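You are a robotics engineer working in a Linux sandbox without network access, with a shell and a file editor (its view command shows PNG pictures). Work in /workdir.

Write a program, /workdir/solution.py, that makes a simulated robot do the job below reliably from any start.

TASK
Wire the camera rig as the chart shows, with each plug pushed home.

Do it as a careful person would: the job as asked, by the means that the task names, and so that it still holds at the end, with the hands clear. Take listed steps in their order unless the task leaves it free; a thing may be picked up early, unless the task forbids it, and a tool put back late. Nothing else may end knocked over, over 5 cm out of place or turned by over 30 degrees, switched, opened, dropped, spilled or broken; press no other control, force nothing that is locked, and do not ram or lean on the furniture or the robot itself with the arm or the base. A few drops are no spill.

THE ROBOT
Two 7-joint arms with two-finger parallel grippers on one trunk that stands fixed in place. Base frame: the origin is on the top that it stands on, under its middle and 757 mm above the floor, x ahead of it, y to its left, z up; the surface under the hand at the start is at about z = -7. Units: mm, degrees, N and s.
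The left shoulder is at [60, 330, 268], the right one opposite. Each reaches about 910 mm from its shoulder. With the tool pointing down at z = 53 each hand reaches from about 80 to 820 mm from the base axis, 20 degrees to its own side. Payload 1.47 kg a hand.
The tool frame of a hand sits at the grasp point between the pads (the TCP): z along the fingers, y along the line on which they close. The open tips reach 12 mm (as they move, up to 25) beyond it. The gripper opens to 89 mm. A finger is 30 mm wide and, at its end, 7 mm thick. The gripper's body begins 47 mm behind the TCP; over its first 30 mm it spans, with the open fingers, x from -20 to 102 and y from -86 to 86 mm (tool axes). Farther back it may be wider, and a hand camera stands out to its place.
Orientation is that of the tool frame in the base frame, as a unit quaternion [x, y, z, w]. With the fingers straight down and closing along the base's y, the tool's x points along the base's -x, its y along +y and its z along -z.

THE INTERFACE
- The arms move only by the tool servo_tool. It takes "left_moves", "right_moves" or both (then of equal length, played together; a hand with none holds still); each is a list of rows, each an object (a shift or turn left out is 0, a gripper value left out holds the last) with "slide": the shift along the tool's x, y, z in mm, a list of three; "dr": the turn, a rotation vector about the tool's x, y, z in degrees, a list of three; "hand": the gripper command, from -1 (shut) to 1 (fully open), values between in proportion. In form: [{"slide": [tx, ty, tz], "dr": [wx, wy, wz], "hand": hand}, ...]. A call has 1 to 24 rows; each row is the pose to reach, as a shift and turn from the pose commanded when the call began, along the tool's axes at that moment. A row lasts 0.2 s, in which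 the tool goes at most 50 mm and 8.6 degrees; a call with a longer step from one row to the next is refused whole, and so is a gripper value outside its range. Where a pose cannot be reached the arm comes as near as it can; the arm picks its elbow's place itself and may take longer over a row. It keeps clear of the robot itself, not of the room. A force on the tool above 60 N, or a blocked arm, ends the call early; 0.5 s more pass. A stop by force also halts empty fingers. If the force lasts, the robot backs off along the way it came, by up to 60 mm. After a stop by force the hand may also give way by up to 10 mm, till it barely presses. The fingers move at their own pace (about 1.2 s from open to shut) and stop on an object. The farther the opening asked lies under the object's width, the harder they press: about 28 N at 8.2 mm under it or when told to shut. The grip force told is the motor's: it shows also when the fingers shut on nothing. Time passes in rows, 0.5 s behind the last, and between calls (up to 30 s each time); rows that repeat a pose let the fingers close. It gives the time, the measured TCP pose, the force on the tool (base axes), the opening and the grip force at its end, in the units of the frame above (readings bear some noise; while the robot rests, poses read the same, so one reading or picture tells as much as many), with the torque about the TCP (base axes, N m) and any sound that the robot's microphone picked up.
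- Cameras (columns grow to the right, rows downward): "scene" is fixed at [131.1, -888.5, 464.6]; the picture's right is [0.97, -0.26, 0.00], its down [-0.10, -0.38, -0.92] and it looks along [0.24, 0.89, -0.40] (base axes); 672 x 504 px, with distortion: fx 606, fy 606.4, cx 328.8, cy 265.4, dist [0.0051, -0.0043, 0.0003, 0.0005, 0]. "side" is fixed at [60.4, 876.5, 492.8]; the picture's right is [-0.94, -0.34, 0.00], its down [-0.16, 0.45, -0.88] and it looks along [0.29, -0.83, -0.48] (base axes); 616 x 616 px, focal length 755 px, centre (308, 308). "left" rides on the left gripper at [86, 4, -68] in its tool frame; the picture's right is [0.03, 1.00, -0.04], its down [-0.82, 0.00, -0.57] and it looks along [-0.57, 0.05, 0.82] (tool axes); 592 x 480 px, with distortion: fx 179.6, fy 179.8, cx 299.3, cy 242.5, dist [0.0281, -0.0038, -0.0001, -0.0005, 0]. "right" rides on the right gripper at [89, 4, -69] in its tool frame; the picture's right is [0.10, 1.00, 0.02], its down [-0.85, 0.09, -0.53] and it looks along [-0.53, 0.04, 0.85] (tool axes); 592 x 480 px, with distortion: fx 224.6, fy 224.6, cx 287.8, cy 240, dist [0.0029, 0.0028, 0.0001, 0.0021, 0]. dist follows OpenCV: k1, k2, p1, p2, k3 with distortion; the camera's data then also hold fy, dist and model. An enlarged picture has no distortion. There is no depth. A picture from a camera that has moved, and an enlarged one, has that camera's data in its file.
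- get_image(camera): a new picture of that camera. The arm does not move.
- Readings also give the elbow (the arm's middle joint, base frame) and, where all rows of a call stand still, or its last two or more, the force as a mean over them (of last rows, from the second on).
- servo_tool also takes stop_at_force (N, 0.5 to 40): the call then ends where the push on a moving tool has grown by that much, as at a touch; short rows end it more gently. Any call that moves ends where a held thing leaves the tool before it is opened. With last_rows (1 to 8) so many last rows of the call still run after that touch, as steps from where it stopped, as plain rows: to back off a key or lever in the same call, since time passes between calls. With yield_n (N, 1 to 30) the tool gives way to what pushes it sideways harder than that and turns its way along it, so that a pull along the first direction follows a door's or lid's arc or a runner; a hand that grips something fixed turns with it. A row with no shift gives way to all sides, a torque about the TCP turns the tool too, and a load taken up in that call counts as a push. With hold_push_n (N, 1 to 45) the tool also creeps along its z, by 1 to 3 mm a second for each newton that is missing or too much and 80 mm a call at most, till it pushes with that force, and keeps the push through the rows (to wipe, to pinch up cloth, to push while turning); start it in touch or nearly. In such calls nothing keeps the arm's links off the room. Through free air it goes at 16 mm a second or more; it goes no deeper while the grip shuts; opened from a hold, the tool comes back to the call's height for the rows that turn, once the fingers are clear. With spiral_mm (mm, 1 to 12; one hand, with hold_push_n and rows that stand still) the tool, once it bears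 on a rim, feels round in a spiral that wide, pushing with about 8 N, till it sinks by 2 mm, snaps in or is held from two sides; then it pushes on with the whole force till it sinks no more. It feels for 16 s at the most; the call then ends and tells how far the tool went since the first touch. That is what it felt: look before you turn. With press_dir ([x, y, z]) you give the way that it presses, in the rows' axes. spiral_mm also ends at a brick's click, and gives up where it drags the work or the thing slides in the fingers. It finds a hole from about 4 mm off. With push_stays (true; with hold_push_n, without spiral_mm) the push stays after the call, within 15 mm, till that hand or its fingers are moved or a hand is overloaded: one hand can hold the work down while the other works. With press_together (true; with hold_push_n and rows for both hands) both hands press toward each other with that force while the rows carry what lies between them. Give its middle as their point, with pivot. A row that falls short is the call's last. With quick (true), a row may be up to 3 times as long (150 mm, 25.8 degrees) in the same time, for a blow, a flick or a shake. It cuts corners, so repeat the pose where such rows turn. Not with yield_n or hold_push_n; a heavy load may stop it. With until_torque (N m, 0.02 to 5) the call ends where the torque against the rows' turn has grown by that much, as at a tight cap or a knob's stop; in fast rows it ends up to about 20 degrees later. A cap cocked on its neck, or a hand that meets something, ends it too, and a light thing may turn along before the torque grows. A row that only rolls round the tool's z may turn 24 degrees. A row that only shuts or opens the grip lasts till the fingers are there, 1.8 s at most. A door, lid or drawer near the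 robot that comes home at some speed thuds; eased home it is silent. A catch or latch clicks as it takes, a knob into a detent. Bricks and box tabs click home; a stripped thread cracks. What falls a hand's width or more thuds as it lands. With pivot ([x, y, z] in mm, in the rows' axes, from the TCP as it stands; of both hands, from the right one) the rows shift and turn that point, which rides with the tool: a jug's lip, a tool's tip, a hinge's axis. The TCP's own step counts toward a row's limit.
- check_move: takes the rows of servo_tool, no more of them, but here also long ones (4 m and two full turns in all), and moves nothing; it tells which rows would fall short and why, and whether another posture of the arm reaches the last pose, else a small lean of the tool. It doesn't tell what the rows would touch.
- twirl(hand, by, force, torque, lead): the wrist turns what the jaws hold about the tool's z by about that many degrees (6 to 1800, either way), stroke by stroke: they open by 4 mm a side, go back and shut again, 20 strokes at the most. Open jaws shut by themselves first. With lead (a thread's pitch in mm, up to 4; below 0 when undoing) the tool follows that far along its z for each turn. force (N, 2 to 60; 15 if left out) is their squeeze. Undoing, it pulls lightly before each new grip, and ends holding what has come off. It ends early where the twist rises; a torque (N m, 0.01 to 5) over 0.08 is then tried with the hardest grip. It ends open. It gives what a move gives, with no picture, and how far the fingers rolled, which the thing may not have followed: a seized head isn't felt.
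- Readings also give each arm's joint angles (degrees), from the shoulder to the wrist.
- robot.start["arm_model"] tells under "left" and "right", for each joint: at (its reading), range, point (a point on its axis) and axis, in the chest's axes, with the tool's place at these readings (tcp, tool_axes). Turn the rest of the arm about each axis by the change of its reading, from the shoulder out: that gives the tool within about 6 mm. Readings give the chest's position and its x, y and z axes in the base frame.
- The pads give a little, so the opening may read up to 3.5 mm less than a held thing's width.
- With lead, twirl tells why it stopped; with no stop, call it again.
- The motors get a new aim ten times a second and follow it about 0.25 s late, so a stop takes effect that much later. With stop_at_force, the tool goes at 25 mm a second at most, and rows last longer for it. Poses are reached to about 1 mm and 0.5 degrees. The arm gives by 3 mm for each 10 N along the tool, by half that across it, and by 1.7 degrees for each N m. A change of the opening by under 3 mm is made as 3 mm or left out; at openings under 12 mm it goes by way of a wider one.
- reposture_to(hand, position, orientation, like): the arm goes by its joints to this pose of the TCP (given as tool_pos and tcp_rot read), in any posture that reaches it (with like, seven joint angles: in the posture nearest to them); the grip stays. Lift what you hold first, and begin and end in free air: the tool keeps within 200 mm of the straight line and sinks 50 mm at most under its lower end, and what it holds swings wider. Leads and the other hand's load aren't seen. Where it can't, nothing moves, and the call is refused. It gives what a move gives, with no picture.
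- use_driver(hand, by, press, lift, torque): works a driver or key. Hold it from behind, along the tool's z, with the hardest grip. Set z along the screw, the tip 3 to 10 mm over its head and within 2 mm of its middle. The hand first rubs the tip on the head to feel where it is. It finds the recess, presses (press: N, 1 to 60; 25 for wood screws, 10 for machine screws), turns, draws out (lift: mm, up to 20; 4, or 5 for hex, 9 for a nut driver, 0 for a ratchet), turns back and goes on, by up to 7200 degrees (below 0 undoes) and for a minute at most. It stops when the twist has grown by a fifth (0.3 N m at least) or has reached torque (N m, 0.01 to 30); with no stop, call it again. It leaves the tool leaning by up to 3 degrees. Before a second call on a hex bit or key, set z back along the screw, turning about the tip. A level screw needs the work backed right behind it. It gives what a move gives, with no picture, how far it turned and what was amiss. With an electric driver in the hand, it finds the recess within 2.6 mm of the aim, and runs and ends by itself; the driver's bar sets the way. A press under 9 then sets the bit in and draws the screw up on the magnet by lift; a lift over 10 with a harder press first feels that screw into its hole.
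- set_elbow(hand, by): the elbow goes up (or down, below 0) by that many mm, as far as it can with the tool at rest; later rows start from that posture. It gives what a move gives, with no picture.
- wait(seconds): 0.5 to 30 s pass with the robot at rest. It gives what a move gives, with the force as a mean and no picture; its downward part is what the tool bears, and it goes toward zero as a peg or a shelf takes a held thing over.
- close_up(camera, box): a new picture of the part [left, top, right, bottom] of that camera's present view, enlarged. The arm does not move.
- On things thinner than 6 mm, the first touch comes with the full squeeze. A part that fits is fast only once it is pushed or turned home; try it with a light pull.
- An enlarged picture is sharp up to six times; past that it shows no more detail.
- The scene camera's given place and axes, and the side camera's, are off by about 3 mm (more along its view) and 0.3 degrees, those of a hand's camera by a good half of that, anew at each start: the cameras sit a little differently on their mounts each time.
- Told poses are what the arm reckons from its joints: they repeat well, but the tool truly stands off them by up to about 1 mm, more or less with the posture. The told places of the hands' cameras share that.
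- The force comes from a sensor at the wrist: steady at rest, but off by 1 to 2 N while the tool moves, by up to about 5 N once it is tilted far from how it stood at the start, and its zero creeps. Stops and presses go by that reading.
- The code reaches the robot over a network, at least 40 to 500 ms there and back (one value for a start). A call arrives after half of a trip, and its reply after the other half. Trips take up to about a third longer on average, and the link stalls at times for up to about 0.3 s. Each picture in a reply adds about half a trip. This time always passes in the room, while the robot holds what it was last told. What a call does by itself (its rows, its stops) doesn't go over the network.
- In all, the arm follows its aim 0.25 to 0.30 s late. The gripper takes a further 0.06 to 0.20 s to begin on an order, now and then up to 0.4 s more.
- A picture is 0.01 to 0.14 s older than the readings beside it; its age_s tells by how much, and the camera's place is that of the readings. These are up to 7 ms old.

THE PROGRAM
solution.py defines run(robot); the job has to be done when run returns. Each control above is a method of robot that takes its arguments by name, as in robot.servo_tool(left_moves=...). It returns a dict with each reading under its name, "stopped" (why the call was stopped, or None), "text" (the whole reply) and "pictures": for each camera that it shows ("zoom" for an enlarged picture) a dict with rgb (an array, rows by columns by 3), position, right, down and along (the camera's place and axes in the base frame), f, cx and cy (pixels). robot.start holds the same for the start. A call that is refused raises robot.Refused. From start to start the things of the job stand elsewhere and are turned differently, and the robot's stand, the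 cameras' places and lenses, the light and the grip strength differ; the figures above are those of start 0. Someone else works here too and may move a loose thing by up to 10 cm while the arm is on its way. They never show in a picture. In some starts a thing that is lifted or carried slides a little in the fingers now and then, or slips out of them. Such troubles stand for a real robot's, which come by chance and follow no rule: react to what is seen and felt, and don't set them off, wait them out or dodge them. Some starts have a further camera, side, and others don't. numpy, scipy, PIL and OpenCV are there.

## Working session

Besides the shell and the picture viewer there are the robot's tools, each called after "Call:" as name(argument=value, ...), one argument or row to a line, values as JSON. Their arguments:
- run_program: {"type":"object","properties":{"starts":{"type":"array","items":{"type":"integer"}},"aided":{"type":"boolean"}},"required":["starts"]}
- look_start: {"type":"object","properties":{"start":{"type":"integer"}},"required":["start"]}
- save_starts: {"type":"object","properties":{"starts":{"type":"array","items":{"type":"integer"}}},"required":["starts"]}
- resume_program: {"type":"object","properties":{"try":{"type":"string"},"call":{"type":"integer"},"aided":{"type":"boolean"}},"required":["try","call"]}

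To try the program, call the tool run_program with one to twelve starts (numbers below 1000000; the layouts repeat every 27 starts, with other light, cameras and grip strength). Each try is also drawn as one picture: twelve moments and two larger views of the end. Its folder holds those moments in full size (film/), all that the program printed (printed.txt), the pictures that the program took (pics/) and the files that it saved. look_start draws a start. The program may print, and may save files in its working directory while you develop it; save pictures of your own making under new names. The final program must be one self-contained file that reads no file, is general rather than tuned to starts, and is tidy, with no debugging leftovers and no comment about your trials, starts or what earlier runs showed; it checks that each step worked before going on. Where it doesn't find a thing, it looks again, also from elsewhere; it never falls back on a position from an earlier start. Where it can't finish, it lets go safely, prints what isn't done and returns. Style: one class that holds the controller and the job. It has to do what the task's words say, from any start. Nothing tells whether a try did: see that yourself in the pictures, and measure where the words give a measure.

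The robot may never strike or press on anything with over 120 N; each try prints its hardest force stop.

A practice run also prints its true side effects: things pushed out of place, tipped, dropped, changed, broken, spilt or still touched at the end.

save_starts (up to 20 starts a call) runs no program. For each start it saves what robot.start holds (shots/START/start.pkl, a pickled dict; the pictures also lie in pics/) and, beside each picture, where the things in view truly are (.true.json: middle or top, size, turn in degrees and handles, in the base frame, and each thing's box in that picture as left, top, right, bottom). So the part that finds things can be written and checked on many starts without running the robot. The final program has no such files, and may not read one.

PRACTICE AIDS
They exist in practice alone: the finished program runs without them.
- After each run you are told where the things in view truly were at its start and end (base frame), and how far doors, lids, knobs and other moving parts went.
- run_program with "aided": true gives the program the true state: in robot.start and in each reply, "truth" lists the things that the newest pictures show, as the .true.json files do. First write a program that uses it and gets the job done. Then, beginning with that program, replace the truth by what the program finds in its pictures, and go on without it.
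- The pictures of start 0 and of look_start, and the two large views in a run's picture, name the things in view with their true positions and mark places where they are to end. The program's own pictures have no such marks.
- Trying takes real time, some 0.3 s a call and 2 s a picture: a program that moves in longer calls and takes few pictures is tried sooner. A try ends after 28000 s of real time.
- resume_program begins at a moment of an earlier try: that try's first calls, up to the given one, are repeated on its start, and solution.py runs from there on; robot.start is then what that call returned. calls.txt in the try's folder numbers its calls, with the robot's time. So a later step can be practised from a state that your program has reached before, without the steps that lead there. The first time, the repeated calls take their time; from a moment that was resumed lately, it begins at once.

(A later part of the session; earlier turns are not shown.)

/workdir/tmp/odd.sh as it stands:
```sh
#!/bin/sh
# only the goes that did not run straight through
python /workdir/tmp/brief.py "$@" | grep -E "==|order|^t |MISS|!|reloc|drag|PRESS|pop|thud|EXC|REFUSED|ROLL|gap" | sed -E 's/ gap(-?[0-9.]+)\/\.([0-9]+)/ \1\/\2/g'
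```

Call:
run_program(
  starts=[51,78,64,70,59,68,53,55,56,57,58,69],
)

```text
start 51: the program ran to its end; ended at 1164 s after 478 calls; force stops 0; side effects: none; picture: runs/024_start51/film.png
truly, at the start (base frame, mm): red lead middle [273.0, 199.0, -6.0]; red plug middle [411.0, 203.0, -2.0], turned -107.0 degrees; red plug middle [385.0, 119.0, -2.0], turned -107.0 degrees; blue lead middle [323.0, 491.0, -6.0]; blue plug middle [443.0, 423.0, -2.0], turned -122.0 degrees; blue plug middle [345.0, 368.0, -2.0], turned -155.0 degrees; black lead middle [245.0, 115.0, -5.0]; black plug middle [318.0, 176.0, -2.0], turned -111.0 degrees; black plug middle [399.0, 60.0, -2.0], turned -96.0 degrees; green lead middle [143.0, -46.0, -6.0]; green plug middle [224.0, -128.0, -2.0], turned -97.0 degrees; green plug middle [291.0, -39.0, -2.0], turned -110.0 degrees; white lead middle [256.0, -43.0, -3.0]; white plug middle [368.0, -95.0, -2.0], turned -98.0 degrees; white plug middle [380.0, -8.0, -2.0], turned -98.0 degrees; yellow lead middle [88.0, -207.0, -6.0]
truly, at the end (base frame, mm): red lead middle [402.0, 307.0, 6.0]; red plug middle [540.0, 412.0, 25.0], turned -105.0 degrees; red plug middle [467.0, 137.0, 25.0], turned -105.0 degrees; blue lead middle [387.0, 231.0, 26.0]; blue plug middle [446.0, 99.0, 24.0], turned -105.0 degrees; blue plug middle [506.0, 323.0, 25.0], turned -104.0 degrees; black lead middle [348.0, 175.0, 8.0]; black plug middle [482.0, 231.0, 25.0], turned -105.0 degrees; black plug middle [435.0, 59.0, 25.0], turned -106.0 degrees; green lead middle [290.0, -43.0, 6.0]; green plug middle [381.0, -156.0, 24.0], turned -105.0 degrees; green plug middle [427.0, 17.0, 25.0], turned -105.0 degrees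; white lead middle [282.0, -121.0, 10.0]; white plug middle [355.0, -246.0, 25.0], turned -108.0 degrees; white plug middle [414.0, -24.0, 25.0], turned -104.0 degrees; yellow lead middle [273.0, -175.0, 8.0]
All twelve plugs are home.

start 78: the program ran to its end; ended at 924 s after 442 calls; force stops 0; side effects: none; picture: runs/024_start78/film.png
truly, at the start (base frame, mm): red lead middle [273.0, 199.0, -6.0]; red plug middle [411.0, 203.0, -2.0], turned -107.0 degrees; red plug middle [385.0, 119.0, -2.0], turned -107.0 degrees; blue lead middle [327.0, 490.0, -6.0]; blue plug middle [445.0, 417.0, -2.0], turned -124.0 degrees; blue plug middle [345.0, 368.0, -2.0], turned -156.0 degrees; black lead middle [245.0, 115.0, -5.0]; black plug middle [318.0, 177.0, -2.0], turned -111.0 degrees; black plug middle [399.0, 60.0, -2.0], turned -95.0 degrees; green lead middle [143.0, -47.0, -6.0]; green plug middle [223.0, -127.0, -2.0], turned -94.0 degrees; green plug middle [291.0, -39.0, -2.0], turned -110.0 degrees; white lead middle [256.0, -43.0, -3.0]; white plug middle [368.0, -95.0, -2.0], turned -98.0 degrees; white plug middle [380.0, -8.0, -2.0], turned -98.0 degrees; yellow lead middle [88.0, -207.0, -6.0]
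truly, at the end (base frame, mm): red lead middle [410.0, 304.0, 7.0]; red plug middle [540.0, 412.0, 25.0], turned -105.0 degrees; red plug middle [467.0, 137.0, 25.0], turned -105.0 degrees; blue lead middle [375.0, 248.0, 6.0]; blue plug middle [506.0, 323.0, 24.0], turned -105.0 degrees; blue plug middle [446.0, 100.0, 24.0], turned -107.0 degrees; black lead middle [347.0, 175.0, 6.0]; black plug middle [482.0, 231.0, 25.0], turned -105.0 degrees; black plug middle [435.0, 59.0, 24.0], turned -105.0 degrees; green lead middle [289.0, -44.0, 6.0]; green plug middle [380.0, -155.0, 24.0], turned -106.0 degrees; green plug middle [426.0, 16.0, 24.0], turned -102.0 degrees; white lead middle [280.0, -116.0, 9.0]; white plug middle [354.0, -246.0, 25.0], turned -107.0 degrees; white plug middle [414.0, -24.0, 25.0], turned -104.0 degrees; yellow plug middle [333.0, -340.0, 25.0], turned -105.0 degrees
All twelve plugs are home.

start 64: the program ran to its end; ended at 1012 s after 476 calls; force stops 0; side effects: none; picture: runs/024_start64/film.png
truly, at the start (base frame, mm): red lead middle [227.0, 307.0, -4.0]; red plug middle [366.0, 370.0, -1.0], turned -75.0 degrees; red plug middle [340.0, 309.0, -1.0], turned -60.0 degrees; blue lead middle [343.0, 524.0, -5.0]; blue plug middle [476.0, 458.0, -1.0], turned -133.0 degrees; blue plug middle [391.0, 452.0, -1.0], turned -99.0 degrees; black lead middle [258.0, 209.0, -3.0]; black plug middle [387.0, 220.0, -1.0], turned -113.0 degrees; black plug middle [351.0, 109.0, -1.0], turned -113.0 degrees; green lead middle [207.0, -13.0, -5.0]; green plug middle [259.0, -105.0, -1.0], turned -162.0 degrees; green plug middle [317.0, -98.0, -1.0], turned -127.0 degrees; white lead middle [241.0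, -16.0, -2.0]; white plug middle [377.0, -32.0, -1.0], turned -78.0 degrees; white plug middle [337.0, 71.0, -1.0], turned -63.0 degrees; yellow lead middle [96.0, -197.0, -5.0]
truly, at the end (base frame, mm): red lead middle [371.0, 358.0, 9.0]; red plug middle [504.0, 475.0, 26.0], turned -101.0 degrees; red plug middle [452.0, 199.0, 26.0], turned -101.0 degrees; blue lead middle [348.0, 290.0, 8.0]; blue plug middle [477.0, 384.0, 27.0], turned -101.0 degrees; blue plug middle [433.0, 159.0, 25.0], turned -102.0 degrees; black lead middle [330.0, 223.0, 8.0]; black plug middle [459.0, 290.0, 26.0], turned -100.0 degrees; black plug middle [426.0, 115.0, 26.0], turned -101.0 degrees; green lead middle [289.0, -18.0, 8.0]; green plug middle [386.0, -103.0, 26.0], turned -101.0 degrees; green plug middle [419.0, 72.0, 26.0], turned -100.0 degrees; white lead middle [284.0, -51.0, 8.0]; white plug middle [366.0, -195.0, 26.0], turned -102.0 degrees; white plug middle [409.0, 29.0, 26.0], turned -101.0 degrees; yellow lead middle [278.0, -131.0, 12.0]
All twelve plugs are home.

start 70: the program ran to its end; ended at 833 s after 410 calls; force stops 0; side effects: none; picture: runs/024_start70/film.png
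truly, at the start (base frame, mm): red lead middle [261.0, 224.0, 1.0]; red plug middle [392.0, 267.0, 4.0], turned -90.0 degrees; red plug middle [391.0, 179.0, 4.0], turned -90.0 degrees; blue lead middle [220.0, 478.0, 1.0]; blue plug middle [332.0, 535.0, 4.0], turned -78.0 degrees; blue plug middle [346.0, 461.0, 4.0], turned -83.0 degrees; black lead middle [296.0, 160.0, 2.0]; black plug middle [425.0, 208.0, 4.0], turned -98.0 degrees; black plug middle [379.0, 154.0, 4.0], turned -42.0 degrees; green lead middle [289.0, -167.0, 1.0]; green plug middle [443.0, -148.0, 4.0], turned -73.0 degrees; green plug middle [351.0, -79.0, 4.0], turned -66.0 degrees; white lead middle [310.0, 28.0, 1.0]; white plug middle [414.0, -48.0, 4.0], turned -98.0 degrees; white plug middle [440.0, 55.0, 4.0], turned -114.0 degrees; yellow lead middle [332.0, -311.0, 1.0]
truly, at the end (base frame, mm): red lead middle [339.0, 338.0, 13.0]; red plug middle [426.0, 496.0, 30.0], turned -84.0 degrees; red plug middle [456.0, 210.0, 30.0], turned -84.0 degrees; blue lead middle [332.0, 273.0, 14.0]; blue plug middle [427.0, 401.0, 30.0], turned -84.0 degrees; blue plug middle [451.0, 169.0, 30.0], turned -86.0 degrees; black lead middle [334.0, 204.0, 11.0]; black plug middle [437.0, 306.0, 30.0], turned -84.0 degrees; black plug middle [455.0, 128.0, 30.0], turned -84.0 degrees; green lead middle [355.0, -11.0, 12.0]; green plug middle [479.0, -91.0, 30.0], turned -85.0 degrees; green plug middle [461.0, 87.0, 30.0], turned -83.0 degrees; white lead middle [369.0, -83.0, 14.0]; white plug middle [488.0, -186.0, 30.0], turned -85.0 degrees; white plug middle [464.0, 46.0, 31.0], turned -83.0 degrees; yellow lead middle [387.0, -145.0, 16.0]
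All twelve plugs are home.

start 59: the program ran to its end; ended at 1678 s after 711 calls; force stops 0; side effects: none; picture: runs/024_start59/film.png
truly, at the start (base frame, mm): red lead middle [288.0, 182.0, -3.0]; red plug middle [399.0, 263.0, 0.0], turned -73.0 degrees; red plug middle [425.0, 180.0, 0.0], turned -72.0 degrees; blue lead middle [228.0, 274.0, -3.0]; blue plug middle [270.0, 402.0, 0.0], turned -47.0 degrees; blue plug middle [359.0, 307.0, 0.0], turned -35.0 degrees; black lead middle [295.0, 52.0, -2.0]; black plug middle [444.0, 107.0, 0.0], turned -80.0 degrees; black plug middle [367.0, 35.0, 0.0], turned -51.0 degrees; green lead middle [308.0, -255.0, -3.0]; green plug middle [437.0, -237.0, 0.0], turned -62.0 degrees; green plug middle [396.0, -159.0, 0.0], turned -62.0 degrees; white lead middle [277.0, 40.0, 0.0]; white plug middle [369.0, -49.0, 0.0], turned -102.0 degrees; white plug middle [415.0, 79.0, 0.0], turned -91.0 degrees; yellow lead middle [266.0, -408.0, -3.0]
truly, at the end (base frame, mm): red lead middle [373.0, 252.0, 14.0]; red plug middle [459.0, 418.0, 26.0], turned -86.0 degrees; red plug middle [478.0, 131.0, 26.0], turned -87.0 degrees; blue lead middle [356.0, 200.0, 10.0]; blue plug middle [456.0, 323.0, 26.0], turned -86.0 degrees; blue plug middle [471.0, 90.0, 26.0], turned -87.0 degrees; black lead middle [444.0, 90.0, 22.0]; black plug middle [462.0, 227.0, 26.0], turned -83.0 degrees; black plug middle [473.0, 49.0, 27.0], turned 77.0 degrees; green lead middle [367.0, -90.0, 8.0]; green plug middle [489.0, -171.0, 26.0], turned -86.0 degrees; green plug middle [477.0, 8.0, 26.0], turned -85.0 degrees; white lead middle [439.0, -93.0, 18.0]; white plug middle [492.0, -264.0, 26.0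], turned -91.0 degrees; white plug middle [478.0, -32.0, 27.0], turned -88.0 degrees; yellow lead middle [394.0, -220.0, 10.0]
All twelve plugs are home.

start 68: the program ran to its end; ended at 1889 s after 770 calls; force stops 0; side effects: none; picture: runs/024_start68/film.png
truly, at the start (base frame, mm): red lead middle [351.0, 127.0, -7.0]; red plug middle [472.0, 117.0, -4.0], turned -114.0 degrees; red plug middle [468.0, 52.0, -4.0], turned -140.0 degrees; blue lead middle [359.0, 273.0, -7.0]; blue plug middle [482.0, 340.0, -4.0], turned -76.0 degrees; blue plug middle [476.0, 236.0, -4.0], turned -84.0 degrees; black lead middle [283.0, -32.0, -5.0]; black plug middle [412.0, 0.0, -4.0], turned -90.0 degrees; black plug middle [394.0, -46.0, -3.0], turned -78.0 degrees; green lead middle [233.0, -282.0, -7.0]; green plug middle [313.0, -325.0, -4.0], turned -81.0 degrees; green plug middle [368.0, -325.0, -4.0], turned -126.0 degrees; white lead middle [299.0, -81.0, -6.0]; white plug middle [424.0, -116.0, -4.0], turned -92.0 degrees; white plug middle [412.0, -76.0, -4.0], turned -105.0 degrees; yellow lead middle [206.0, -526.0, -7.0]
truly, at the end (base frame, mm): red lead middle [408.0, 102.0, 6.0]; red plug middle [529.0, 235.0, 23.0], turned -98.0 degrees; red plug middle [489.0, -46.0, 23.0], turned -99.0 degrees; blue lead middle [383.0, 45.0, 5.0]; blue plug middle [507.0, 142.0, 23.0], turned -98.0 degrees; blue plug middle [473.0, -86.0, 23.0], turned -99.0 degrees; black lead middle [378.0, -15.0, 4.0]; black plug middle [492.0, 48.0, 22.0], turned -98.0 degrees; black plug middle [466.0, -127.0, 23.0], turned -100.0 degrees; green lead middle [334.0, -241.0, 2.0]; green plug middle [436.0, -347.0, 23.0], turned -99.0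 degrees; green plug middle [462.0, -171.0, 23.0], turned -97.0 degrees; white lead middle [355.0, -273.0, 10.0]; white plug middle [419.0, -440.0, 23.0], turned -102.0 degrees; white plug middle [454.0, -212.0, 24.0], turned -98.0 degrees; yellow lead middle [331.0, -377.0, 5.0]
All twelve plugs are home.

start 53: the program ran to its end; ended at 918 s after 387 calls; force stops 0; side effects: none; picture: runs/024_start53/film.png
truly, at the start (base frame, mm): red lead middle [250.0, 195.0, -6.0]; red plug middle [383.0, 239.0, -2.0], turned -90.0 degrees; red plug middle [382.0, 150.0, -2.0], turned -90.0 degrees; blue lead middle [184.0, 431.0, -6.0]; blue plug middle [272.0, 417.0, -2.0], turned -157.0 degrees; blue plug middle [258.0, 288.0, -2.0], turned -149.0 degrees; black lead middle [223.0, 155.0, -5.0]; black plug middle [341.0, 180.0, -2.0], turned -112.0 degrees; black plug middle [344.0, 111.0, -2.0], turned -78.0 degrees; green lead middle [270.0, -129.0, -6.0]; green plug middle [369.0, -147.0, -2.0], turned -64.0 degrees; green plug middle [408.0, -65.0, -2.0], turned -77.0 degrees; white lead middle [293.0, 45.0, -6.0]; white plug middle [391.0, -29.0, -2.0], turned -102.0 degrees; white plug middle [434.0, 90.0, -2.0], turned -83.0 degrees; yellow lead middle [243.0, -280.0, -6.0]
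truly, at the end (base frame, mm): red lead middle [361.0, 342.0, 5.0]; red plug middle [459.0, 486.0, 25.0], turned -86.0 degrees; red plug middle [478.0, 206.0, 25.0], turned -86.0 degrees; blue lead middle [354.0, 273.0, 6.0]; blue plug middle [456.0, 391.0, 25.0], turned -86.0 degrees; blue plug middle [470.0, 162.0, 25.0], turned -87.0 degrees; black lead middle [353.0, 200.0, 6.0]; black plug middle [462.0, 296.0, 25.0], turned -86.0 degrees; black plug middle [473.0, 118.0, 25.0], turned -87.0 degrees; green lead middle [368.0, -23.0, 6.0]; green plug middle [491.0, -103.0, 25.0], turned -87.0 degrees; green plug middle [479.0, 74.0, 25.0], turned -85.0 degrees; white lead middle [377.0, -87.0, 7.0]; white plug middle [494.0, -196.0, 25.0], turned -91.0 degrees; white plug middle [480.0, 30.0, 25.0], turned -86.0 degrees; yellow lead middle [393.0, -163.0, 9.0]
All twelve plugs are home.

start 55: the program ran to its end; ended at 958 s after 467 calls; force stops 0; side effects: none; picture: runs/024_start55/film.png
truly, at the start (base frame, mm): red lead middle [283.0, 177.0, 2.0]; red plug middle [421.0, 158.0, 6.0], turned -116.0 degrees; red plug middle [382.0, 79.0, 6.0], turned -114.0 degrees; blue lead middle [299.0, 252.0, 4.0]; blue plug middle [332.0, 400.0, 6.0], turned -22.0 degrees; blue plug middle [409.0, 293.0, 6.0], turned -30.0 degrees; black lead middle [288.0, 97.0, 3.0]; black plug middle [410.0, 119.0, 6.0], turned -103.0 degrees; black plug middle [404.0, 28.0, 6.0], turned -102.0 degrees; green lead middle [225.0, -207.0, 3.0]; green plug middle [338.0, -259.0, 6.0], turned -89.0 degrees; green plug middle [357.0, -144.0, 6.0], turned -75.0 degrees; white lead middle [267.0, -8.0, 2.0]; white plug middle [350.0, -102.0, 6.0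], turned -110.0 degrees; white plug middle [385.0, -44.0, 6.0], turned -135.0 degrees; yellow lead middle [232.0, -228.0, 2.0]
truly, at the end (base frame, mm): red lead middle [410.0, 229.0, 19.0]; red plug middle [527.0, 377.0, 33.0], turned -98.0 degrees; red plug middle [487.0, 98.0, 33.0], turned -98.0 degrees; blue lead middle [380.0, 186.0, 17.0]; blue plug middle [504.0, 285.0, 33.0], turned -98.0 degrees; blue plug middle [471.0, 56.0, 33.0], turned -98.0 degrees; black lead middle [365.0, 123.0, 14.0]; black plug middle [491.0, 190.0, 33.0], turned -98.0 degrees; black plug middle [465.0, 14.0, 33.0], turned -99.0 degrees; green lead middle [332.0, -103.0, 14.0]; green plug middle [435.0, -205.0, 33.0], turned -99.0 degrees; green plug middle [461.0, -29.0, 33.0], turned -98.0 degrees; white lead middle [329.0, -168.0, 15.0]; white plug middle [420.0, -299.0, 32.0], turned -100.0 degrees; white plug middle [453.0, -71.0, 33.0], turned -98.0 degrees; yellow lead middle [331.0, -236.0, 15.0]
All twelve plugs are home.

start 56: the program ran to its end; ended at 1385 s after 579 calls; force stops 0; side effects: none; picture: runs/024_start56/film.png
truly, at the start (base frame, mm): red lead middle [283.0, 319.0, -4.0]; red plug middle [404.0, 258.0, -1.0], turned -133.0 degrees; red plug middle [346.0, 197.0, -1.0], turned -136.0 degrees; blue lead middle [255.0, 387.0, -4.0]; blue plug middle [370.0, 432.0, -1.0], turned -84.0 degrees; blue plug middle [380.0, 348.0, 0.0], turned -93.0 degrees; black lead middle [323.0, 160.0, -5.0]; black plug middle [479.0, 134.0, -1.0], turned -100.0 degrees; black plug middle [351.0, 53.0, -1.0], turned -142.0 degrees; green lead middle [223.0, -124.0, -2.0]; green plug middle [309.0, -243.0, -1.0], turned -131.0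 degrees; green plug middle [324.0, -155.0, -1.0], turned -140.0 degrees; white lead middle [251.0, -56.0, -4.0]; white plug middle [357.0, -89.0, -1.0], turned -77.0 degrees; white plug middle [383.0, -11.0, -1.0], turned -89.0 degrees; yellow lead middle [130.0, -104.0, -1.0]
truly, at the end (base frame, mm): red lead middle [431.0, 243.0, 13.0]; red plug middle [558.0, 388.0, 25.0], turned -102.0 degrees; red plug middle [495.0, 107.0, 25.0], turned -102.0 degrees; blue lead middle [401.0, 214.0, 9.0]; blue plug middle [528.0, 297.0, 25.0], turned -102.0 degrees; blue plug middle [478.0, 69.0, 24.0], turned -102.0 degrees; black lead middle [376.0, 133.0, 5.0]; black plug middle [507.0, 204.0, 24.0], turned -101.0 degrees; black plug middle [469.0, 29.0, 24.0], turned -103.0 degrees; green lead middle [329.0, -81.0, 6.0]; green plug middle [424.0, -186.0, 24.0], turned -103.0 degrees; green plug middle [462.0, -12.0, 25.0], turned -100.0 degrees; white lead middle [326.0, -135.0, 9.0]; white plug middle [402.0, -279.0, 25.0], turned -103.0 degrees; white plug middle [452.0, -50.0, 25.0], turned -102.0 degrees; yellow lead middle [319.0, -210.0, 9.0]
All twelve plugs are home.

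start 57: the program ran to its end; ended at 887 s after 408 calls; force stops 0; side effects: none; picture: runs/024_start57/film.png
truly, at the start (base frame, mm): red lead middle [328.0, 199.0, 3.0]; red plug middle [442.0, 137.0, 6.0], turned -142.0 degrees; red plug middle [413.0, 94.0, 6.0], turned -118.0 degrees; blue lead middle [313.0, 294.0, 2.0]; blue plug middle [385.0, 409.0, 5.0], turned -46.0 degrees; blue plug middle [427.0, 334.0, 5.0], turned -48.0 degrees; black lead middle [278.0, 39.0, 3.0]; black plug middle [396.0, -11.0, 6.0], turned -138.0 degrees; black plug middle [353.0, -56.0, 6.0], turned -117.0 degrees; green lead middle [170.0, -119.0, 3.0]; green plug middle [272.0, -221.0, 5.0], turned -132.0 degrees; green plug middle [263.0, -137.0, 5.0], turned -163.0 degrees; white lead middle [198.0, -1.0, 2.0]; white plug middle [312.0, -70.0, 5.0], turned -104.0 degrees; white plug middle [321.0, 25.0, 5.0], turned -95.0 degrees; yellow lead middle [143.0, -202.0, 4.0]
truly, at the end (base frame, mm): red lead middle [400.0, 256.0, 18.0]; red plug middle [539.0, 380.0, 32.0], turned -104.0 degrees; red plug middle [469.0, 103.0, 32.0], turned -104.0 degrees; blue lead middle [381.0, 219.0, 18.0]; blue plug middle [506.0, 290.0, 33.0], turned -104.0 degrees; blue plug middle [448.0, 67.0, 32.0], turned -109.0 degrees; black lead middle [349.0, 119.0, 16.0]; black plug middle [482.0, 198.0, 32.0], turned -103.0 degrees; black plug middle [439.0, 24.0, 32.0], turned -104.0 degrees; green lead middle [299.0, -110.0, 14.0]; green plug middle [386.0, -190.0, 32.0], turned -104.0 degrees; green plug middle [430.0, -17.0, 32.0], turned -103.0 degrees; white lead middle [286.0, -153.0, 15.0]; white plug middle [359.0, -283.0, 32.0], turned -101.0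 degrees; white plug middle [418.0, -56.0, 32.0], turned -104.0 degrees; yellow lead middle [282.0, -203.0, 17.0]
All twelve plugs are home.

start 58: the program ran to its end; ended at 753 s after 373 calls; force stops 0; side effects: none; picture: runs/024_start58/film.png
truly, at the start (base frame, mm): red lead middle [253.0, 131.0, -1.0]; red plug middle [408.0, 114.0, 3.0], turned -119.0 degrees; red plug middle [344.0, 63.0, 3.0], turned -98.0 degrees; blue lead middle [380.0, 370.0, -1.0]; blue plug middle [472.0, 321.0, 3.0], turned 172.0 degrees; blue plug middle [361.0, 205.0, 3.0], turned -174.0 degrees; black lead middle [245.0, -16.0, -1.0]; black plug middle [375.0, -42.0, 3.0], turned -118.0 degrees; black plug middle [322.0, -121.0, 3.0], turned -121.0 degrees; green lead middle [145.0, -112.0, 3.0]; green plug middle [270.0, -203.0, 3.0], turned -123.0 degrees; green plug middle [237.0, -113.0, 5.0], turned -120.0 degrees; white lead middle [211.0, -102.0, 1.0]; white plug middle [323.0, -163.0, 3.0], turned -95.0 degrees; white plug middle [340.0, -72.0, 3.0], turned -97.0 degrees; yellow lead middle [162.0, -207.0, 0.0]
truly, at the end (base frame, mm): red lead middle [397.0, 180.0, 14.0]; red plug middle [536.0, 300.0, 30.0], turned -104.0 degrees; red plug middle [466.0, 27.0, 30.0], turned -105.0 degrees; blue lead middle [373.0, 128.0, 8.0]; blue plug middle [502.0, 211.0, 30.0], turned -105.0 degrees; blue plug middle [445.0, -11.0, 29.0], turned -108.0 degrees; black lead middle [343.0, 59.0, 13.0]; black plug middle [477.0, 118.0, 30.0], turned -104.0 degrees; black plug middle [435.0, -55.0, 30.0], turned -104.0 degrees; green lead middle [295.0, -147.0, 10.0]; green plug middle [381.0, -270.0, 30.0], turned -105.0 degrees; green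 plug middle [424.0, -97.0, 30.0], turned -103.0 degrees; white lead middle [279.0, -221.0, 12.0]; white plug middle [355.0, -360.0, 30.0], turned -107.0 degrees; white plug middle [413.0, -139.0, 30.0], turned -103.0 degrees; yellow lead middle [301.0, -302.0, 23.0]
All twelve plugs are home.

start 69: the program ran to its end; ended at 904 s after 471 calls; force stops 0; side effects: none; picture: runs/024_start69/film.png
truly, at the start (base frame, mm): red lead middle [203.0, 124.0, 1.0]; red plug middle [293.0, 179.0, 4.0], turned -99.0 degrees; red plug middle [363.0, 102.0, 4.0], turned -84.0 degrees; blue lead middle [273.0, 392.0, 1.0]; blue plug middle [413.0, 400.0, 4.0], turned -130.0 degrees; blue plug middle [338.0, 269.0, 4.0], turned -129.0 degrees; black lead middle [296.0, 23.0, 1.0]; black plug middle [421.0, 43.0, 4.0], turned -84.0 degrees; black plug middle [378.0, -89.0, 4.0], turned -128.0 degrees; green lead middle [193.0, -196.0, 1.0]; green plug middle [302.0, -176.0, 4.0], turned -72.0 degrees; green plug middle [299.0, -105.0, 5.0], turned -52.0 degrees; white lead middle [293.0, -98.0, 1.0]; white plug middle [420.0, -118.0, 4.0], turned -79.0 degrees; white plug middle [403.0, -32.0, 4.0], turned -79.0 degrees; yellow lead middle [292.0, -286.0, 1.0]
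truly, at the end (base frame, mm): red lead middle [348.0, 243.0, 13.0]; red plug middle [443.0, 390.0, 31.0], turned -85.0 degrees; red plug middle [466.0, 108.0, 31.0], turned -86.0 degrees; blue lead middle [343.0, 170.0, 14.0]; blue plug middle [441.0, 295.0, 31.0], turned -85.0 degrees; blue plug middle [459.0, 64.0, 31.0], turned -86.0 degrees; black lead middle [342.0, 117.0, 14.0]; black plug middle [448.0, 199.0, 31.0], turned -84.0 degrees; black plug middle [463.0, 22.0, 31.0], turned -86.0 degrees; green lead middle [358.0, -118.0, 13.0]; green plug middle [481.0, -198.0, 31.0], turned -88.0 degrees; green plug middle [467.0, -21.0, 31.0], turned -85.0 degrees; white lead middle [369.0, -187.0, 15.0]; white plug middle [486.0, -293.0, 31.0], turned -86.0 degrees; white plug middle [469.0, -63.0, 31.0], turned -85.0 degrees; yellow lead middle [388.0, -248.0, 13.0]
All twelve plugs are home.
```

```bash
cd /workdir && tmp/odd.sh runs/024_start{59,68,56,51,78,64} | sed -E 's/( -?[0-9.]+\/[0-9]+){10,}//' | cut -c1-150 | grep -v "^[0-9]* yel.*snap$"; ls runs/024_start59/film | tail -3
```

```text
== runs/024_start59
< choose_order [green, white, black, red, blue, yellow]
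42 gre(397,-159,27) 1.32>LAN c.81 L10@0 R H(-2,2,-4).96 P(5,-1,-2) !push H(-5,1,0).82 !push H(-17,1,10).82 !insert
192 bla(413,51,70) 1.16>POWER c.52(z0,p-1,r13) L112@15 L H(-5,-1,3).19 !insert
211 bla(413,127,-1) 1.05>DC IN c.65(z0,p0,r43) L26@10 L H(-1,1,-2).93 P(4,0,-1) !push H(-9,1,4).79 !insert
271 bla(284,116,132) 1.20>DC IN c.67(z2,p-6,r-18) L43@-0 L-out H(-0,0,2).80 P(4,1,-2) !FORCE !push H(-6,-0,-9).84 !insert
333 bla(401,71,49) 0.88>DC IN c.60(z1,p-1,r-48) L85@-50 !grip MISS
357 bla(431,85,13) 0.96>DC IN c.69(z1,p-1,r-16) L209@-50 !grip MISS
372 bla(443,86,6) 0.96>DC IN c.66(z1,p2,r20) L183@-50 L-out H(12,3,-0).38 !insert
453 red(418,184,-30) 1.32>STOP c.65 L-out H(1,-0,-1).62 !insert
511 blu(360,306,55) 1.33>USB 1 c.92 L !carry !insert
553 blu(404,243,34) 1.34>USB 1 c.88 L !carry !insert !carry !carry
575 blu(406,182,12) 1.34>USB 1 L-cord-out-drag
591 blu(222,183,-62) 1.32>USB 1 !reach c.88 R H(-0,1,-3).83 P(3,0,-2) snap
640 yel(350,-149,39) 1.33>FORCE c.71 L144@-40 !grip MISS
t 1678 ])} real 2266 cpu 30
== runs/024_start68
< choose_order [green, white, black, red, blue, yellow]
108 whi(418,-86,44) 1.21>USB 2 c.74 L316@35 !grip MISS
126 whi(428,-84,42) 1.22>USB 2 c.63 L264@-30 R-out H(2,2,-4).71 P(2,-4,-2) !push H(-17,-1,7).19 !insert
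157 whi(399,-225,-9) 1.35>USB 2 L127@0 R-cord-out-drag
233 bla(416,-184,29) 1.23>DC IN L83@0 R-cord-reloc pop pop !carry -0.0/00 0.2/38 8.3/10 0.3/68 -0.0/52
259 PRESS  [{name=CAMERA B colour=whit
267 PRESS  [{name=USB 2 colour=white p
305 red(465,120,-24) 1.33>STOP BUT c.71 L H(-0,1,-1).80 P(15,-2,-1) snap REFUSED
332 red(463,61,-60) 1.30>STOP L1@0 L-cord-reloc
402 blu(476,244,21) 0.85>USB 1 L2@0 L-cord-out-reloc
418 blu(437,65,-29) 1.31>USB 1 c.81(z1,p-8,r3) L62@0 L-out !carry !insert
563 whi(399,-212,-114) 1.25>USB 2 c.83(z7,p-23,r10) L40@0 R-corner-reloc
579 whi(376,-222,-44) 1.15>USB 2 c.80(z6,p-6,r50) L17@0 !grip MISS
594 whi(376,-222,-45) 1.21>USB 2 L2@0 R-cord-out-drag
614 whi(361,-52,13) 1.18>USB 2 c.79(z4,p1,r43) L120@0 R H(-2,0,-4).82 P(-1,-1,10) !push H(-2,0,-4).75 P(1,0,1) !FORCE !FORCE !push H(-3,1,-5).90 P(-3,
679 whi(342,-168,-34) 1.17>USB 2 c.70(z4,p-0,r44) L100@-5 !grip MISS
714 whi(366,-199,68) 1.22>USB 2 c.75(z4,p1,r37) L41@0 L H(-2,1,-6).84 P(5,1,1) snap
t 1888 ])} real 2520 cpu 38
== runs/024_start56
< choose_order [green, black, white, red, blue, yellow]
161 whi(440,-70,6) 1.33>CAMERA B R-cord-reloc
181 whi(426,2,4) 1.24>USB 2 c.79 MISS
193 whi(426,2,4) 1.23>USB 2 R-cord-drag
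227 whi(345,-160,-36) 0.76>CAMERA B c.70(z2,p-11,r2) MISS
255 whi(344,-160,-35) 0.76>CAMERA B R-cord-out-drag
383 blu(458,425,65) 1.20>USB 1 c.89 L !carry !insert
434 blu(487,238,-2) 1.34>USB 1 L-cord-reloc
504 yel(142,-226,-113) 1.24>LOAD CEL L3@0 Lb-cord-reloc
t 1384 ])} real 1621 cpu 29
== runs/024_start51
< choose_order [red, black, green, blue, white, yellow]
 !reach
191 blu(388,340,-50) 1.06>USB 1 Lb-cord-out-reloc
253 blu(453,420,23) 1.03>USB 1 L-cord-out-drag
290 whi(388,-97,4) 1.31>CAMERA B L12@0 L-cord-out-drag !reach
305 whi(286,28,51) 1.34>USB 2 c.69 L152@25 L H(-8,0,-4).81 !insert
366 yel(196,-253,-38) 1.33>FORCE c.67 L94@-20 !check c.72 L49@-30 L-corner-reloc
414 yel(199,-283,-81) 1.31>LOAD CEL L-cord-reloc
t 1164 ])} real 1209 cpu 25
== runs/024_start78
< choose_order [red, black, green, blue, white, yellow]
 !reach
99 bla(438,197,-6) 1.22>POWER c.74(z4,p-16,r16) !grip MISS
134 bla(458,178,-33) 1.18>POWER L-cord-drag
255 blu(513,435,65) 1.01>CAMERA A L-cord-out-drag
288 whi(390,-98,3) 1.35>CAMERA B L5@0 L-cord-out-drag !reach
378 yel(197,-278,-81) 1.31>LOAD CEL L-cord-reloc
t 924 ])} real 1078 cpu 23
== runs/024_start64
< choose_order [black, white, green, red, blue, yellow]
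114 whi(379,-31,13) 1.34>CAMERA B R-cord-reloc
186 gre(281,-114,-68) 1.10>NETWORK L4@0 R-cord-out-drag
294 blu(391,450,-14) 0.90>USB 1 Lb-cord-out-reloc
346 blu(470,450,28) 1.12>CAMERA A L-cord-reloc
t 1012 ])} real 1164 cpu 20
09_1199s.png
10_1419s.png
11_1678s.png
```

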